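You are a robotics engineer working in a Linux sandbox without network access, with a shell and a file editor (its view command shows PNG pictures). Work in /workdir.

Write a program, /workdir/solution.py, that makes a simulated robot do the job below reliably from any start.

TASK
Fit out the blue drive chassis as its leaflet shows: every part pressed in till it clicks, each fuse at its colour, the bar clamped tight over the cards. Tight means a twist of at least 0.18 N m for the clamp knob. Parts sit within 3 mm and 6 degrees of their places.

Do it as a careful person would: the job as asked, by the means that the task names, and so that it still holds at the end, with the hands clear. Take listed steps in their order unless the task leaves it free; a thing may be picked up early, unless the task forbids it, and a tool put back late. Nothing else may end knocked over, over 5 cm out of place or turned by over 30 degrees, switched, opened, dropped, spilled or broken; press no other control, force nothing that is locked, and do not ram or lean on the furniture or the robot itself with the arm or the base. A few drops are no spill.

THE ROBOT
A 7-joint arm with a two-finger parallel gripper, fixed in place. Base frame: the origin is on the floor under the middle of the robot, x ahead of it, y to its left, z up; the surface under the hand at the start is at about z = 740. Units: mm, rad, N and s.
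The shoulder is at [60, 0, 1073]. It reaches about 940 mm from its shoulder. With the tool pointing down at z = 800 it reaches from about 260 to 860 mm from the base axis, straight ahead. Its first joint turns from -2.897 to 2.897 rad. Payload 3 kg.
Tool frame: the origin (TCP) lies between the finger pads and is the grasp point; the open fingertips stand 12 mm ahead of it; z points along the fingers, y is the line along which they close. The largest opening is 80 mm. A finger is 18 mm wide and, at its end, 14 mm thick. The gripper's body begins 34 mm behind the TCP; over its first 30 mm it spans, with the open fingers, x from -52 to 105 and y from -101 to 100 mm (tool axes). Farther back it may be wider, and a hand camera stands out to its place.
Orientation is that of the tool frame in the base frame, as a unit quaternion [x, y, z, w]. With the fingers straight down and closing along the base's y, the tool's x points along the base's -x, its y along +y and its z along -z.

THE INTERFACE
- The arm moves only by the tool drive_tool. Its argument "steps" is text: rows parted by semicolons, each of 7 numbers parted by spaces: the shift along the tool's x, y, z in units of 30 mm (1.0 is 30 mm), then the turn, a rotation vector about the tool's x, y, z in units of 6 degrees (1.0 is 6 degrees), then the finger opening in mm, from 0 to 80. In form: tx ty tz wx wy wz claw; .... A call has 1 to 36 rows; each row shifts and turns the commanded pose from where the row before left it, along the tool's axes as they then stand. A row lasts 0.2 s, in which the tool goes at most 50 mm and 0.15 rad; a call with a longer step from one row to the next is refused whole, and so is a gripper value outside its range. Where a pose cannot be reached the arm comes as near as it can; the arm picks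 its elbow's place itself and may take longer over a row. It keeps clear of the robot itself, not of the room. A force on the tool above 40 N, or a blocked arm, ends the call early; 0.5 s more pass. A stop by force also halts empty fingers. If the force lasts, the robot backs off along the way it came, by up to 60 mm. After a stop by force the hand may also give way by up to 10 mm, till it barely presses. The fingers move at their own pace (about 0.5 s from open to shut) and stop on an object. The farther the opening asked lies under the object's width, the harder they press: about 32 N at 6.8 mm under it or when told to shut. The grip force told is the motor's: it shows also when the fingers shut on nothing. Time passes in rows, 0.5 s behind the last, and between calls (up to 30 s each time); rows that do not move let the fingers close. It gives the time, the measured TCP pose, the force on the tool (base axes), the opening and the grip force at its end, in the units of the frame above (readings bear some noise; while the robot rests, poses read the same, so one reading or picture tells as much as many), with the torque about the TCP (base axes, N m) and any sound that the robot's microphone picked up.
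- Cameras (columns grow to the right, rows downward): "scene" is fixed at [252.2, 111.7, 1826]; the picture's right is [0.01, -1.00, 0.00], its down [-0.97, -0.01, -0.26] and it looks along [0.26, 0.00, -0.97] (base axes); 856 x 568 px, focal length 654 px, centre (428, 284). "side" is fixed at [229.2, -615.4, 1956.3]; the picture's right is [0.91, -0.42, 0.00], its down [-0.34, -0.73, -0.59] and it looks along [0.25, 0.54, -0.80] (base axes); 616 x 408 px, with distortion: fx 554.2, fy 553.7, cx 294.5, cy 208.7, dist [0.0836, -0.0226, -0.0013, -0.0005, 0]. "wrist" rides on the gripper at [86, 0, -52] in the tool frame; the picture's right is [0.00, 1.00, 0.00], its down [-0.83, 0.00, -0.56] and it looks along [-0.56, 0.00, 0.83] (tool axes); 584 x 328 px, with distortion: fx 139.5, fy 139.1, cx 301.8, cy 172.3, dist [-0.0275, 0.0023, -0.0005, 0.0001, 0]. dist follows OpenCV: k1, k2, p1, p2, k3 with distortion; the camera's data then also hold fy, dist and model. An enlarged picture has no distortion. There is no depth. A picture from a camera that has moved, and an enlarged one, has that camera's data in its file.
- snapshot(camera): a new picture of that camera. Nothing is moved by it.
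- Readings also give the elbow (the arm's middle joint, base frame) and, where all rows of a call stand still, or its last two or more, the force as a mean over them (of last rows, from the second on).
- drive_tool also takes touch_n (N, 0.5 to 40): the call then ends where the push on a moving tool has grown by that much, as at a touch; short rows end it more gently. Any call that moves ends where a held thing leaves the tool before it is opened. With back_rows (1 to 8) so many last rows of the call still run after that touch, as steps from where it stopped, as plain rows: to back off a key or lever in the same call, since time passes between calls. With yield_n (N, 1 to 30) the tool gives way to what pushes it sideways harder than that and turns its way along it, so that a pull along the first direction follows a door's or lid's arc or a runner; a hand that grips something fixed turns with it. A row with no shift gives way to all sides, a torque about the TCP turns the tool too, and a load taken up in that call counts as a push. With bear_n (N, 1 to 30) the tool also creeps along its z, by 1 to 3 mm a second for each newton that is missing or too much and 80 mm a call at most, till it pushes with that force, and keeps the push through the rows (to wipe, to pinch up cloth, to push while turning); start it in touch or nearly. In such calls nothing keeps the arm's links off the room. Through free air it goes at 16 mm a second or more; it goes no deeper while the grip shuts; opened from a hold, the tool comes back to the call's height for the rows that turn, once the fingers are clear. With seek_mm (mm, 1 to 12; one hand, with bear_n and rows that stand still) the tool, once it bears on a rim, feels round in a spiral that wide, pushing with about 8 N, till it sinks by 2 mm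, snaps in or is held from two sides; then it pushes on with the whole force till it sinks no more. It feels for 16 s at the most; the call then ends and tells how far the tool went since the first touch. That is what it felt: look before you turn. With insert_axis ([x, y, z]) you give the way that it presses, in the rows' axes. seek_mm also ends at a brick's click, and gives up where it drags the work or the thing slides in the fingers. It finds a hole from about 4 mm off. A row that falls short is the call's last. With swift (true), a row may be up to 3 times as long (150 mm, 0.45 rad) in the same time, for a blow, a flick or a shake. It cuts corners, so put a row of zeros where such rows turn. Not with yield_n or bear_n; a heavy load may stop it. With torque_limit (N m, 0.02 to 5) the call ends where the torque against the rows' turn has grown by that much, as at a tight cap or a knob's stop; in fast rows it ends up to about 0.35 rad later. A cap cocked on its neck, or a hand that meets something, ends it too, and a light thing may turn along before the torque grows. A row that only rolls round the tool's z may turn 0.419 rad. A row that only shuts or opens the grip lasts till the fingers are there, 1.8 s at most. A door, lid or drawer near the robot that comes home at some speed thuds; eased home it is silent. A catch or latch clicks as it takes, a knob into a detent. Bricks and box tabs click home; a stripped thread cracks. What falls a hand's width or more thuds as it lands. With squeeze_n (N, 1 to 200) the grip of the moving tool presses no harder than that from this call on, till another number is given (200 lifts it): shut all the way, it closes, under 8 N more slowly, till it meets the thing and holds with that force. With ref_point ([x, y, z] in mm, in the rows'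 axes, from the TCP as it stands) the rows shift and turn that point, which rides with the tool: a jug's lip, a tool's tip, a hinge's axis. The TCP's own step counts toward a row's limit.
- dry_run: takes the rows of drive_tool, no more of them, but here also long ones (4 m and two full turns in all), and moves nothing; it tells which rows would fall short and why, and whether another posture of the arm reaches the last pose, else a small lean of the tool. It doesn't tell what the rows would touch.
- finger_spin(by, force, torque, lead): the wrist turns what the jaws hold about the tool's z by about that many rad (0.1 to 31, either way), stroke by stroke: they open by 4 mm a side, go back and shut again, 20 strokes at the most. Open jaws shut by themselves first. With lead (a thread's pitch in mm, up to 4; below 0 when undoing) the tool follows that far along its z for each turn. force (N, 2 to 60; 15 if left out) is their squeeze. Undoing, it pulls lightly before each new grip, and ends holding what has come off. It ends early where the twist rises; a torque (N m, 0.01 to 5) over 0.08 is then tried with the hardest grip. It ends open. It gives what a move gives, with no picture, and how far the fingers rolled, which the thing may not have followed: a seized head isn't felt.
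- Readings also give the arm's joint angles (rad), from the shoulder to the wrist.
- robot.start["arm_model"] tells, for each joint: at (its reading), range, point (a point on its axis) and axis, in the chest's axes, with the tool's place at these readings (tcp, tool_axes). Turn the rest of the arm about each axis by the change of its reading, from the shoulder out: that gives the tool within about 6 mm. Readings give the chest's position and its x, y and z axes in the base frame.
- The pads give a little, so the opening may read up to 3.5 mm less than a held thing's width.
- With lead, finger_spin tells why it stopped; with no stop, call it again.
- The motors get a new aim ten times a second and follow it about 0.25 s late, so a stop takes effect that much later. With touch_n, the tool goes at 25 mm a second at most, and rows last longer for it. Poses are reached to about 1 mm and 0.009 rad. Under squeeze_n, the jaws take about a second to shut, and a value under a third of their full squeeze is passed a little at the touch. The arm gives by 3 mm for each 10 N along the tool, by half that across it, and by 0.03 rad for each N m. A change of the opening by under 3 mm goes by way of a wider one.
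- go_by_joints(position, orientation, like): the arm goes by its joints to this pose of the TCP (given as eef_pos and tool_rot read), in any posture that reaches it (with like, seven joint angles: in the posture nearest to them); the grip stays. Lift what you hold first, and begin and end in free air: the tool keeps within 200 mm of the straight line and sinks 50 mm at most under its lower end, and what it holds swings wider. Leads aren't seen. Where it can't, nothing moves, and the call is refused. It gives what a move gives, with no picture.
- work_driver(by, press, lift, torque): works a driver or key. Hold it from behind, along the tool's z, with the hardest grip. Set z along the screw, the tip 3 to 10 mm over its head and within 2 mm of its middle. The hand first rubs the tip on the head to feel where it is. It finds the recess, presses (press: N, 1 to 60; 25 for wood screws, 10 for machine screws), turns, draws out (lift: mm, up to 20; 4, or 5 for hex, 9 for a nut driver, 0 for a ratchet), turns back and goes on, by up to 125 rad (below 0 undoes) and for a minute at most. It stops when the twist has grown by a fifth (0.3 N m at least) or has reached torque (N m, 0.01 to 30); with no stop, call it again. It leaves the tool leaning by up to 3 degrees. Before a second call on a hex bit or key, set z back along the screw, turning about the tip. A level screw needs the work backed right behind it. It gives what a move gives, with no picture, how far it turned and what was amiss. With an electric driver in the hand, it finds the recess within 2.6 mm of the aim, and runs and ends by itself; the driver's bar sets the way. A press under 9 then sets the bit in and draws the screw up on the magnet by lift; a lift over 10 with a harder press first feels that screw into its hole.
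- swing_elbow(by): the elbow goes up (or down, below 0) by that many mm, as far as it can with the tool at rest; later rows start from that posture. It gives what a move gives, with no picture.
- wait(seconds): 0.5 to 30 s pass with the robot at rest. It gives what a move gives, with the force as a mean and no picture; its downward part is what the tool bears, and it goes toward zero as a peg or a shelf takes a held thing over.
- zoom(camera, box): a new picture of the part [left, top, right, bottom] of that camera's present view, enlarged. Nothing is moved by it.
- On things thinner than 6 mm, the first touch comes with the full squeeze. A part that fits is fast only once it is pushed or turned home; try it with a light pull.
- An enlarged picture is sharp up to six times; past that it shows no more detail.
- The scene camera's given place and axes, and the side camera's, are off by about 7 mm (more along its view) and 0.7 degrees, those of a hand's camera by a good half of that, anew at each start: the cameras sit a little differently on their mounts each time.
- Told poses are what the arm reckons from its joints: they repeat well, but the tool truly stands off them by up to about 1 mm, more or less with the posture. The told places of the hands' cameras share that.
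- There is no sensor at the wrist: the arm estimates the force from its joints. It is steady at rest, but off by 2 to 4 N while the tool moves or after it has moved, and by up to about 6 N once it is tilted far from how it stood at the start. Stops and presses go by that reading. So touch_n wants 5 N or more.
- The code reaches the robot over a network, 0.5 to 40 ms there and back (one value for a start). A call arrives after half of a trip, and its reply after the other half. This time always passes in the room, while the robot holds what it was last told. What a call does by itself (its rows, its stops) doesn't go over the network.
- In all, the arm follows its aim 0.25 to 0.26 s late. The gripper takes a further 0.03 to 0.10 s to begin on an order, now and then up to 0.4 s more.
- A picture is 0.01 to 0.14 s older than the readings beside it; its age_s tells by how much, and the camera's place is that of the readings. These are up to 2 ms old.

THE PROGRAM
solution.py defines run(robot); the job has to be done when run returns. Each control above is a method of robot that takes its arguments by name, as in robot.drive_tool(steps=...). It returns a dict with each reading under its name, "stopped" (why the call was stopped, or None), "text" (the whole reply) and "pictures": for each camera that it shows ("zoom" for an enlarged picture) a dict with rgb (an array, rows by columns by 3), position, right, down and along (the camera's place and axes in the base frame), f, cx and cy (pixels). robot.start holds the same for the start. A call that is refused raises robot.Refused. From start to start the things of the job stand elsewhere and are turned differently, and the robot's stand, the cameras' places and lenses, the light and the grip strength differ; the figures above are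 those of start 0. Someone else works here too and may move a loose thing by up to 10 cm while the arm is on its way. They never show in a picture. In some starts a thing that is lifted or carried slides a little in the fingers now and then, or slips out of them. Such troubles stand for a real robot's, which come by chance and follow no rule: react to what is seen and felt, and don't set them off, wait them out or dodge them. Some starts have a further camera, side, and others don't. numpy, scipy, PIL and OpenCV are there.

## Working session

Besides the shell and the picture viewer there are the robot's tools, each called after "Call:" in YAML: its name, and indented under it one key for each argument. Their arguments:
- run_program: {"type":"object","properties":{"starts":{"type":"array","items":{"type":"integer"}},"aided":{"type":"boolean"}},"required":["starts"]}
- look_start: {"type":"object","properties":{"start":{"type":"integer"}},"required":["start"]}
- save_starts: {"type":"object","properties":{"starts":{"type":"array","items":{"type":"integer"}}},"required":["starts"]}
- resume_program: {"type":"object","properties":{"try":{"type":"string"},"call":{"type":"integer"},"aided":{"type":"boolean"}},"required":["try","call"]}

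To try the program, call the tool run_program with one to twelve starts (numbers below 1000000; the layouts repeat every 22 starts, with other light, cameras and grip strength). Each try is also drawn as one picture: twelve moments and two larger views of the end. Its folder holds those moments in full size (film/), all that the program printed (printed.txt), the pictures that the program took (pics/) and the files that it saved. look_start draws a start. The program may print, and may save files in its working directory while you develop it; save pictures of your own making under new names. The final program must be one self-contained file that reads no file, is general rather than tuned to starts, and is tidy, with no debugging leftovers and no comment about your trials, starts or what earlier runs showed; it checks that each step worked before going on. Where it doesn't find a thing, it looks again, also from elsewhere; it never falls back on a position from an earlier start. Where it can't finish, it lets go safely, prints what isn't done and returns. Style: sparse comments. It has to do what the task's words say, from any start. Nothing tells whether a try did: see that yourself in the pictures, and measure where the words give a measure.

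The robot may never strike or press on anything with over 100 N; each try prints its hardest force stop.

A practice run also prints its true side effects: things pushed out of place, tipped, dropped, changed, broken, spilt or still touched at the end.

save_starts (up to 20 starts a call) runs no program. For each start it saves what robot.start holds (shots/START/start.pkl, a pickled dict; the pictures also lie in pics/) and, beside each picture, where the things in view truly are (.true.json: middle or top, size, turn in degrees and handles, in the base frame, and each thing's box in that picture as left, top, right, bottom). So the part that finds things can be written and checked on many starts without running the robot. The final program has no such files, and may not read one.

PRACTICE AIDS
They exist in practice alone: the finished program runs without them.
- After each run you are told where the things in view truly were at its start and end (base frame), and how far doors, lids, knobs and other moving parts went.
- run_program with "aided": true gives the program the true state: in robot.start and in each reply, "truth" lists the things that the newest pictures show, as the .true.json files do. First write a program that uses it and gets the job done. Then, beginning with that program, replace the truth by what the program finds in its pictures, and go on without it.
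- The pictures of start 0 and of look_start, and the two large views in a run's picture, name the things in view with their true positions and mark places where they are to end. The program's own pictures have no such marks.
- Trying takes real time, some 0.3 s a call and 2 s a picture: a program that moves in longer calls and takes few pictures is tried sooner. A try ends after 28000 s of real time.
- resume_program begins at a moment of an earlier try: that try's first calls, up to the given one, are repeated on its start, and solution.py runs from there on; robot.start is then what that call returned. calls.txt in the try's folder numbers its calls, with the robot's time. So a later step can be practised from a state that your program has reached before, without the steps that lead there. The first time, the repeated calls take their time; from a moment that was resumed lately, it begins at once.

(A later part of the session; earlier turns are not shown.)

```bash
cd /workdir && ls && ls dev runs shots | head -100 && cat dev/base0.py
```

```text
dev
grid.py
mont.py
pics
runs
shots
solution.py
start0
zm.sh
dev:
base0.py
ch.pkl
m_ch.py
m_ch2.py
m_hand.py
m_pad.py
m_parts.py
meas.py
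ortho.py
sfm.py
util.py
v005.pkl

runs:
003_start11
004_start11
005_start0
006_start0
007_start0
008_start0

shots:
0
1
10
11
12
13
14
15
16
17
18
19
2
20
21
22
23
24
25
26
27
28
29
3
30
31
32
33
34
35
36
37
38
39
4
5
6
7
8
9
import numpy as np, time, pickle
from scipy.spatial.transform import Rotation as Rot
def tf(R=np.eye(3),p=(0,0,0)):
    T=np.eye(4); T[:3,:3]=R; T[:3,3]=p; return T
def rx(a): return tf(Rot.from_rotvec([np.radians(a),0,0]).as_matrix())
def ry(a): return tf(Rot.from_rotvec([0,np.radians(a),0]).as_matrix())
def rz(a): return tf(Rot.from_rotvec([0,0,np.radians(a)]).as_matrix())
def tr(x,y,z): return tf(p=(x,y,z))
inv=np.linalg.inv
DOWN=ry(180)
def down(x,y,z,yaw=0,tilt=0): return tr(x,y,z)@rz(yaw)@DOWN@ry(tilt)
class Arm:
    def __init__(s,robot):
        s.r=robot; s.cmd=tf(Rot.from_quat(robot.start['tool_rot']).as_matrix(),robot.start['eef_pos']); s.last=robot.start; s.w=robot.start['gripper_width']; s.cam=robot.start['pictures'].get('wrist') if robot.start.get('pictures') else None
    def pose(s): return tf(Rot.from_quat(s.last['tool_rot']).as_matrix(),s.last['eef_pos'])
    def rows(s,A,B,mm=40,deg=7,w=None):
        w=s.w if w is None else w
        D=inv(A)@B; rv=Rot.from_matrix(D[:3,:3]).as_rotvec()
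        n=int(max(1,np.ceil(np.linalg.norm(D[:3,3])/mm),np.ceil(np.degrees(np.linalg.norm(rv))/deg)))
        out=[]
        for k in range(n):
            t=Rot.from_rotvec(rv*k/n).inv().apply(D[:3,3]/n)
            out.append(' '.join(f'{v:.5f}' for v in [*(t/30),*(np.degrees(rv)/n/6),w]))
        return out
    def move(s,B,mm=40,deg=7,w=None,**kw):
        if w is not None: s.w=w
        rows=s.rows(s.cmd,B,mm,deg); s.cmd=B.copy()
        for i in range(0,len(rows),36):
            s.last=s.r.drive_tool(steps=';'.join(rows[i:i+36]),**kw)
            if s.last['stopped']: print('stopped',s.last['stopped']); s.cmd=s.pose(); break
        return s.last
    def grip(s,w,n=2,**kw):
        s.w=w; s.last=s.r.drive_tool(steps=';'.join([f'0 0 0 0 0 0 {w}']*n),**kw); return s.last
    def err(s,B):
        D=inv(B)@s.pose(); return np.round(D[:3,3],2),np.round(np.degrees(Rot.from_matrix(D[:3,:3]).as_rotvec()),2)
    def zoom_at(s,X,k=6):
        p=s.cam
        C=s.pose()@tr(86,0,-52); R=s.pose()[:3,:3]
        d=R.T@(np.array(X)-C[:3,3])
        x=d[1]; y=d@[-.827,0,-.562]; z=d@[-.562,0,.827]
        x/=z;y/=z; r2=x*x+y*y; g=1+p['dist'][0]*r2+p['dist'][1]*r2*r2
        u=p['cx']+p['f']*x*g; v=p['cy']+p['fy']*y*g
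        w,h=292/k,164/k
        u=np.clip(u,w,584-w); v=np.clip(v,h,328-h)
        return s.r.zoom(camera='wrist',box=[u-w,v-h,u+w,v+h])

    def say(s,tag,B=None):
        r=s.last; extra=[l for l in r['text'].split('\n') if not l.startswith(('time_s','eef_pos','tool_rot','ft_','mean force','gripper_','joint','elbow','chest'))]
        print(tag,r['time_s'],r['eef_pos'],'F',r.get('mean force',r['ft_force']),'w',r['gripper_width'],r['gripper_force'],*(s.err(B) if B is not None else ()),*extra)
    def fine(s,B,tol=.35,n=7):
        s.move(B)
        for k in range(n):
            e=B[:3,3]-s.pose()[:3,3]
            if np.hypot(*e[:2])<tol and abs(e[2])<.8: break
            s.move(tr(*(e*.6))@s.cmd)
    def push(s,d,**kw): return s.move(s.cmd@tr(0,0,d),**kw)
```

```bash
cd /workdir && cat dev/util.py dev/meas.py && cat solution.py
```

```text
import cv2,json,glob,numpy as np
from scipy.spatial.transform import Rotation as Rot
from base0 import tf,rx,ry,rz,tr,inv
def load(f):
    p=json.load(open(f[:-3]+'json')); p['rgb']=cv2.imread(f)[...,::-1].copy()
    for k in ('position','right','down','along'): p[k]=np.array(p[k],float)
    R=np.column_stack([p['right'],p['down'],p['along']]); p['T']=tf(Rot.from_matrix(R).as_matrix(),p['position']); p['file']=f
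    return p
def exp(v): return tf(Rot.from_rotvec(v[3:]).as_matrix(),v[:3])
def proj(p,T,X):
    c=(np.asarray(X,float)-T[:3,3])@T[:3,:3]
    return c[...,:2]/c[...,2:]*p['f']+[p['cx'],p['cy']]
# offline parametric edge-model measurement
from util import *
from scipy.spatial import ConvexHull
from scipy.optimize import least_squares
X,Y,Z=np.eye(3)
class M:
    def __init__(s): s.sol=[]; s.seg=[]
    def prism(s,poly,a,b,axis=2,r=0,edges='tsb',solid=True):
        poly=np.array(poly,float); n=len(poly); o=[(axis+1)%3,(axis+2)%3]
        def P(q,h):
            v=np.zeros(3); v[o]=q; v[axis]=h; return v
        c=poly.mean(0); N=[]
        for i in range(n):
            d=poly[(i+1)%n]-poly[i]; m=np.array([d[1],-d[0]])/np.linalg.norm(d)
            N.append(P(m if m@(poly[i]-c)>0 else -m,0))
        up=P((0,0),1)
        if solid: s.sol.append((np.array(N+[up,-up]),np.array([N[i]@P(poly[i],0) for i in range(n)]+[b,-a])))
        for i in range(n):
            p,q=poly[i],poly[(i+1)%n]
            if 't' in edges: s.seg.append((P(p,b),P(q,b),N[i],up,r))
            if 'b' in edges: s.seg.append((P(p,a),P(q,a),N[i],-up,r))
            if 'f' in edges: s.seg.append((P(p,a),P(q,a),N[i],N[i],0))
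            if 's' in edges: s.seg.append((P(p,a),P(p,b),N[i-1],N[i],r))
    def box(s,x0,x1,y0,y1,z0,z1,**k): s.prism([(x0,y0),(x1,y0),(x1,y1),(x0,y1)],z0,z1,**k)
    def cbox(s,x,y,dx,dy,z0,z1,**k): s.box(x-dx/2,x+dx/2,y-dy/2,y+dy/2,z0,z1,**k)
    def mark(s,pts,n,closed=True):
        pts=np.array(pts,float); n=np.array(n,float)
        for i in range(len(pts)-(not closed)): s.seg.append((pts[i],pts[(i+1)%len(pts)],n,n,0))
    def rect(s,x,y,dx,dy,z): s.mark([(x-dx/2,y-dy/2,z),(x+dx/2,y-dy/2,z),(x+dx/2,y+dy/2,z),(x-dx/2,y+dy/2,z)],Z)
    def circle(s,c,r,n=16,nz=Z): s.mark([(c[0]+r*np.cos(a),c[1]+r*np.sin(a),c[2]) for a in np.arange(n)*2*np.pi/n],nz)
    def arr(s): return [np.array(v,float) for v in zip(*s.seg)]
def ngon(x,y,r,n,ph=0): return [(x+r*np.cos(a),y+r*np.sin(a)) for a in ph+np.arange(n)*2*np.pi/n]
def samples(m,step):
    A,B,*_=m.arr(); L=np.linalg.norm(B-A,axis=1); I=[];F=[]
    for i,l in enumerate(L):
        n=max(1,int(round((l-1.5)/step))); I+=[i]*n; e=min(.75/l,.3) ; F+=list(e+(1-2*e)*(np.arange(n)+.5)/n)
    return np.array(I),np.array(F)
def points(arr,I,F,eye):
    A,B,N1,N2,r=[a[I] for a in arr]
    P=A+(B-A)*F[:,None]; t=(B-A)/np.linalg.norm(B-A,axis=1)[:,None]
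    v=eye-P; v/=np.linalg.norm(v,axis=1)[:,None]
    a,b=(N1*v).sum(1),(N2*v).sum(1)
    bis=N1+N2; nb=np.linalg.norm(bis,axis=1)[:,None]; bis=bis/nb
    sil=np.cross(t,v); sil/=np.linalg.norm(sil,axis=1)[:,None]+1e-9; sil*=np.sign((sil*bis).sum(1))[:,None]
    P=P+r[:,None]*(np.where((a*b<0)[:,None],sil,bis)-bis*2/nb)
    return P,t,np.maximum(a,b)>.08
def hidden(sol,P,eye):
    D=eye-P; h=np.zeros(len(P),bool)
    for N,d in sol:
        g=(d-.25)-P@N.T; k=D@N.T
        with np.errstate(divide='ignore',invalid='ignore'): t=g/k
        lo=np.where(k<0,t,0).max(1); hi=np.where(k>0,t,1).min(1)
        h|=np.maximum(lo,0)<np.minimum(hi,1)
    return h
def prep(p):
    if 'im' not in p: p['im']=cv2.GaussianBlur(np.sqrt(p['rgb'].astype(np.float32)+8),(0,0),.9)
    return p['im']
def search(p,u,tn,R,thr=.12):
    im=prep(p); n=np.column_stack([-tn[:,1],tn[:,0]]); s=np.arange(-R-1,R+1.01,.5)
    pr=0
    for k in (-3,-1.5,0,1.5,3):
        g=(u[:,None]+n[:,None]*s[None,:,None]+tn[:,None]*k).astype(np.float32)
        pr=pr+cv2.remap(im,g[...,0],g[...,1],cv2.INTER_LINEAR,borderMode=cv2.BORDER_REPLICATE)/5
    G=np.linalg.norm(pr[:,2:]-pr[:,:-2],axis=2); s=s[1:-1]
    pk=(G[:,1:-1]>=G[:,2:])&(G[:,1:-1]>G[:,:-2])
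    sc=np.sqrt(G[:,1:-1])*pk*np.exp(-.5*(s[1:-1]/(.7*R))**2); j=sc.argmax(1)+1; i=np.arange(len(u))
    a,b,c=G[i,j-1],G[i,j],G[i,j+1]
    d=s[j]+.25*(a-c)/np.minimum(a-2*b+c,-1e-6)
    return u+n*d[:,None],n,(b>thr)&(sc.max(1)>0)
OFF=np.array([-.5,-.5])
def project(m,arr,I,F,p,Trel,extra=()):
    eye=Trel[:3,3]; P,t,vis=points(arr,I,F,eye)
    u=proj(p,Trel,P)+OFF; tn=proj(p,Trel,P+t*.1)+OFF-u; L=np.linalg.norm(tn,axis=1); tn/=L[:,None]+1e-9
    h,w=p['rgb'].shape[:2]
    vis&=(u[:,0]>4)&(u[:,0]<w-5)&(u[:,1]>4)&(u[:,1]<h-5)&((P-eye)@Trel[:3,2]>10)
    vis[vis]&=~hidden(list(m.sol)+list(extra),P[vis],eye)
    return u,tn,vis
def draw(m,p,Trel,k=2,step=1.,crop=False):
    I,F=samples(m,step); u,tn,vis=project(m,m.arr(),I,F,p,Trel)
    im=cv2.resize(p['rgb'][...,::-1],None,fx=k,fy=k,interpolation=cv2.INTER_CUBIC)
    im=(255*(im/255.)**.7).astype(np.uint8)
    for q in u[vis]: cv2.circle(im,tuple(np.round((q+.5)*k-.5).astype(int)),1,(255,0,255),-1)
    if crop and vis.any():
        a=np.maximum((u[vis].min(0)*k-30).astype(int),0); b=(u[vis].max(0)*k+30).astype(int); im=im[a[1]:b[1],a[0]:b[0]]
    return im
def adjust(build,par,free,V,rel,x0,prior,radii,step=2.5,verbose=True):
    """rel(x,i): camera i in the object frame; prior(x): residuals"""
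    x=np.array(x0,float); I,F=samples(build(par),step); nf=len(free); p0=np.array([par[k] for k in free])
    for R in radii:
        m=build(par); arr=m.arr(); C=[]
        for i,p in enumerate(V):
            T=rel(x,i); u,tn,vis=project(m,arr,I,F,p,T)
            if vis.sum()<3: continue
            pxmm=p['f']/np.median(np.linalg.norm(arr[0]-T[:3,3],axis=1))
            q,n,ok=search(p,u[vis],tn[vis],max(2,round(R*pxmm)))
            C.append((i,I[vis][ok],F[vis][ok],q[ok],n[ok],max(.5,R*pxmm/4)))
        def raw(y):
            arr=build({**par,**dict(zip(free,y[:nf]))}).arr(); out=[]
            for i,II,FF,q,n,sg in C:
                T=rel(y[nf:],i); P,_,_=points(arr,II,FF,T[:3,3]); out.append(((proj(V[i],T,P)+OFF-q)*n).sum(1)/sg)
            return np.concatenate(out)
        y=np.r_[[par[k] for k in free],x]
        def pri(y): return np.r_[prior(y[nf:]),(y[:nf]-p0)/3.]
        r=raw(y); J=np.column_stack([(raw(y+e*1e-4)-r)/1e-4 for e in np.eye(len(y))])
        r0=pri(y); J0=np.column_stack([(pri(y+e*1e-4)-r0)/1e-4 for e in np.eye(len(y))])
        d=np.zeros(len(y))
        for it in range(8):
            e=r+J@d; w=.1/(1+e*e)**1.5
            d=-np.linalg.solve(J.T@(J*w[:,None])+J0.T@J0+1e-9*np.eye(len(y)),J.T@(w*r)+J0.T@r0)
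        y=y+d; par={**par,**dict(zip(free,y[:nf]))}; x=y[nf:]
        if verbose: print(R,len(r),'med',np.round(np.median(np.abs(raw(y))),2))
    return par,x
def show(par): print(', '.join(f'{k}={v:.2f}' for k,v in par.items()))
def tile(ims,cols,out):
    h=max(i.shape[0] for i in ims); w=max(i.shape[1] for i in ims); rows=-(-len(ims)//cols)
    O=np.zeros((rows*h,cols*w,3),np.uint8)
    for k,i in enumerate(ims): r,c=divmod(k,cols); O[r*h:r*h+i.shape[0],c*w:c*w+i.shape[1]]=i
    cv2.imwrite(out,O)
import numpy as np, time, pickle
from scipy.spatial.transform import Rotation as Rot
def tf(R=np.eye(3),p=(0,0,0)):
    T=np.eye(4); T[:3,:3]=R; T[:3,3]=p; return T
def rx(a): return tf(Rot.from_rotvec([np.radians(a),0,0]).as_matrix())
def ry(a): return tf(Rot.from_rotvec([0,np.radians(a),0]).as_matrix())
def rz(a): return tf(Rot.from_rotvec([0,0,np.radians(a)]).as_matrix())
def tr(x,y,z): return tf(p=(x,y,z))
inv=np.linalg.inv
DOWN=ry(180)
def down(x,y,z,yaw=0,tilt=0): return tr(x,y,z)@rz(yaw)@DOWN@ry(tilt)
class Arm:
    def __init__(s,robot):
        s.r=robot; s.cmd=tf(Rot.from_quat(robot.start['tool_rot']).as_matrix(),robot.start['eef_pos']); s.last=robot.start; s.w=robot.start['gripper_width']; s.cam=robot.start['pictures'].get('wrist') if robot.start.get('pictures') else None
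    def pose(s): return tf(Rot.from_quat(s.last['tool_rot']).as_matrix(),s.last['eef_pos'])
    def rows(s,A,B,mm=40,deg=7,w=None):
        w=s.w if w is None else w
        D=inv(A)@B; rv=Rot.from_matrix(D[:3,:3]).as_rotvec()
        n=int(max(1,np.ceil(np.linalg.norm(D[:3,3])/mm),np.ceil(np.degrees(np.linalg.norm(rv))/deg)))
        out=[]
        for k in range(n):
            t=Rot.from_rotvec(rv*k/n).inv().apply(D[:3,3]/n)
            out.append(' '.join(f'{v:.5f}' for v in [*(t/30),*(np.degrees(rv)/n/6),w]))
        return out
    def move(s,B,mm=40,deg=7,w=None,**kw):
        if w is not None: s.w=w
        rows=s.rows(s.cmd,B,mm,deg); s.cmd=B.copy()
        for i in range(0,len(rows),36):
            s.last=s.r.drive_tool(steps=';'.join(rows[i:i+36]),**kw)
            if s.last['stopped']: print('stopped',s.last['stopped']); s.cmd=s.pose(); break
        return s.last
    def grip(s,w,n=2,**kw):
        s.w=w; s.last=s.r.drive_tool(steps=';'.join([f'0 0 0 0 0 0 {w}']*n),**kw); return s.last
    def err(s,B):
        D=inv(B)@s.pose(); return np.round(D[:3,3],2),np.round(np.degrees(Rot.from_matrix(D[:3,:3]).as_rotvec()),2)
    def zoom_at(s,X,k=6):
        p=s.cam
        C=s.pose()@tr(86,0,-52); R=s.pose()[:3,:3]
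        d=R.T@(np.array(X)-C[:3,3])
        x=d[1]; y=d@[-.827,0,-.562]; z=d@[-.562,0,.827]
        x/=z;y/=z; r2=x*x+y*y; g=1+p['dist'][0]*r2+p['dist'][1]*r2*r2
        u=p['cx']+p['f']*x*g; v=p['cy']+p['fy']*y*g
        w,h=292/k,164/k
        u=np.clip(u,w,584-w); v=np.clip(v,h,328-h)
        return s.r.zoom(camera='wrist',box=[u-w,v-h,u+w,v+h])

    def say(s,tag,B=None):
        r=s.last; extra=[l for l in r['text'].split('\n') if not l.startswith(('time_s','eef_pos','tool_rot','ft_','mean force','gripper_','joint','elbow','chest'))]
        print(tag,r['time_s'],r['eef_pos'],'F',r.get('mean force',r['ft_force']),'w',r['gripper_width'],r['gripper_force'],*(s.err(B) if B is not None else ()),*extra)
    def fine(s,B,tol=.35,n=7):
        s.move(B)
        for k in range(n):
            e=B[:3,3]-s.pose()[:3,3]
            if np.hypot(*e[:2])<tol and abs(e[2])<.8: break
            s.move(tr(*(e*.6))@s.cmd)
    def push(s,d,**kw): return s.move(s.cmd@tr(0,0,d),**kw)
def run(robot):
    a=Arm(robot)
    np.set_printoptions(precision=2,suppress=True)
    CH=tr(707.5,124.6,738.75)
    def at(x,y,z): return CH@tr(x,y,z)@DOWN
    def pick(x,y,z,yaw,w,depth,hi=900,roll=0):
        B=tr(x,y,z)@rz(yaw)@rx(roll)@tr(0,0,12-depth)@DOWN
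        a.move(tr(0,0,hi-a.cmd[2,3])@a.cmd); a.move(tr(0,0,hi-B[2,3])@B,w=w)
        a.fine(B@tr(0,0,-depth-3)); a.push(depth+3,touch_n=8); a.say('down',B)
        a.grip(0); a.say('grip',B); a.zoom_at((a.pose()@[0,0,15,1])[:3],4)
        a.push(-30,mm=10); a.say('up'); a.move(tr(0,0,hi-a.cmd[2,3])@a.cmd); a.zoom_at((a.pose()@[0,0,25,1])[:3],3)
    def press(n,step=1):
        for k in range(n):
            a.move(a.cmd@tr(0,0,step)); a.say(' p')
            if 'click' in a.last['text'] or a.last['stopped']: break
    def put(x,y,ztop,depth,up,go,n,w):
        B=at(x,y,ztop+12-depth)
        a.move(tr(0,0,a.cmd[2,3]-B[2,3])@B); a.fine(B@tr(0,0,-up)); a.say('over',B); a.zoom_at((a.pose()@[0,0,30,1])[:3],4)
        a.push(go,touch_n=8); a.say('touch',B); press(n); a.say('end',B); a.zoom_at((a.pose()@[0,0,20,1])[:3],4)
        a.move(a.pose()); a.grip(w); a.push(-30,mm=10); a.say('left')
    pick(718.22,389.15,830.53,-23.8,15.5,15,930,2)
    put(40.1,64,102.8,15,50,47,16,18)
    pick(609.12,-140.12,779.24,0,25,12,880)
    put(-56.5,125.1,46,12,13,11,14,15)
    pick(438.38,79.7,776.1,11.8,45,14,880)
    put(-56.5,33.1,50.5,14,13,11,14,33)
    pick(500.8,15.29,768.5,18.9,30,12,880)
    put(-56.5,-75,43.5,12,12,10,14,20)
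    pick(525.6,-48.75,768.5,-90,30,5,880)
    put(-56.5,-102,43.5,5,12,6.5,0,20)
    a.grip(0); B=at(-56.5,-102,43.5+12); a.fine(B@tr(0,0,-12)); a.push(10,touch_n=8); a.say('top',B); press(14); a.say('end',B); a.push(-30)
    pick(556.8,132.76,760.41,84.25,35,10,900)
    B=at(40.3,0,110.8+2)@rz(-90)
    a.move(tr(0,0,a.cmd[2,3]-B[2,3])@B); a.fine(B@tr(0,0,-24)); a.say('over',B)
    for s in (-1,1): a.zoom_at((CH@[40,s*112,125,1])[:3],6)
    a.push(27,touch_n=8); a.say('touch',B); a.move(a.pose()); a.grip(35); a.push(-40)
    pick(551.54,294.3,757.6,23.2,45,11,920)
    B=at(40.3,112.2,110.8+17+1)
    a.move(tr(0,0,a.cmd[2,3]-B[2,3])@B); a.fine(B@tr(0,0,-18)); a.say('over',B); a.zoom_at((a.pose()@[0,0,20,1])[:3],5)
    a.push(20,touch_n=6); a.say('touch',B); a.zoom_at((a.pose()@[0,0,20,1])[:3],5)
    for k in range(3):
        a.last=robot.finger_spin(by=25,force=15,torque=.3,lead=1); a.say('spin',B); print(a.last['ft_torque'])
        a.zoom_at((a.pose()@[0,0,20,1])[:3],5)
```

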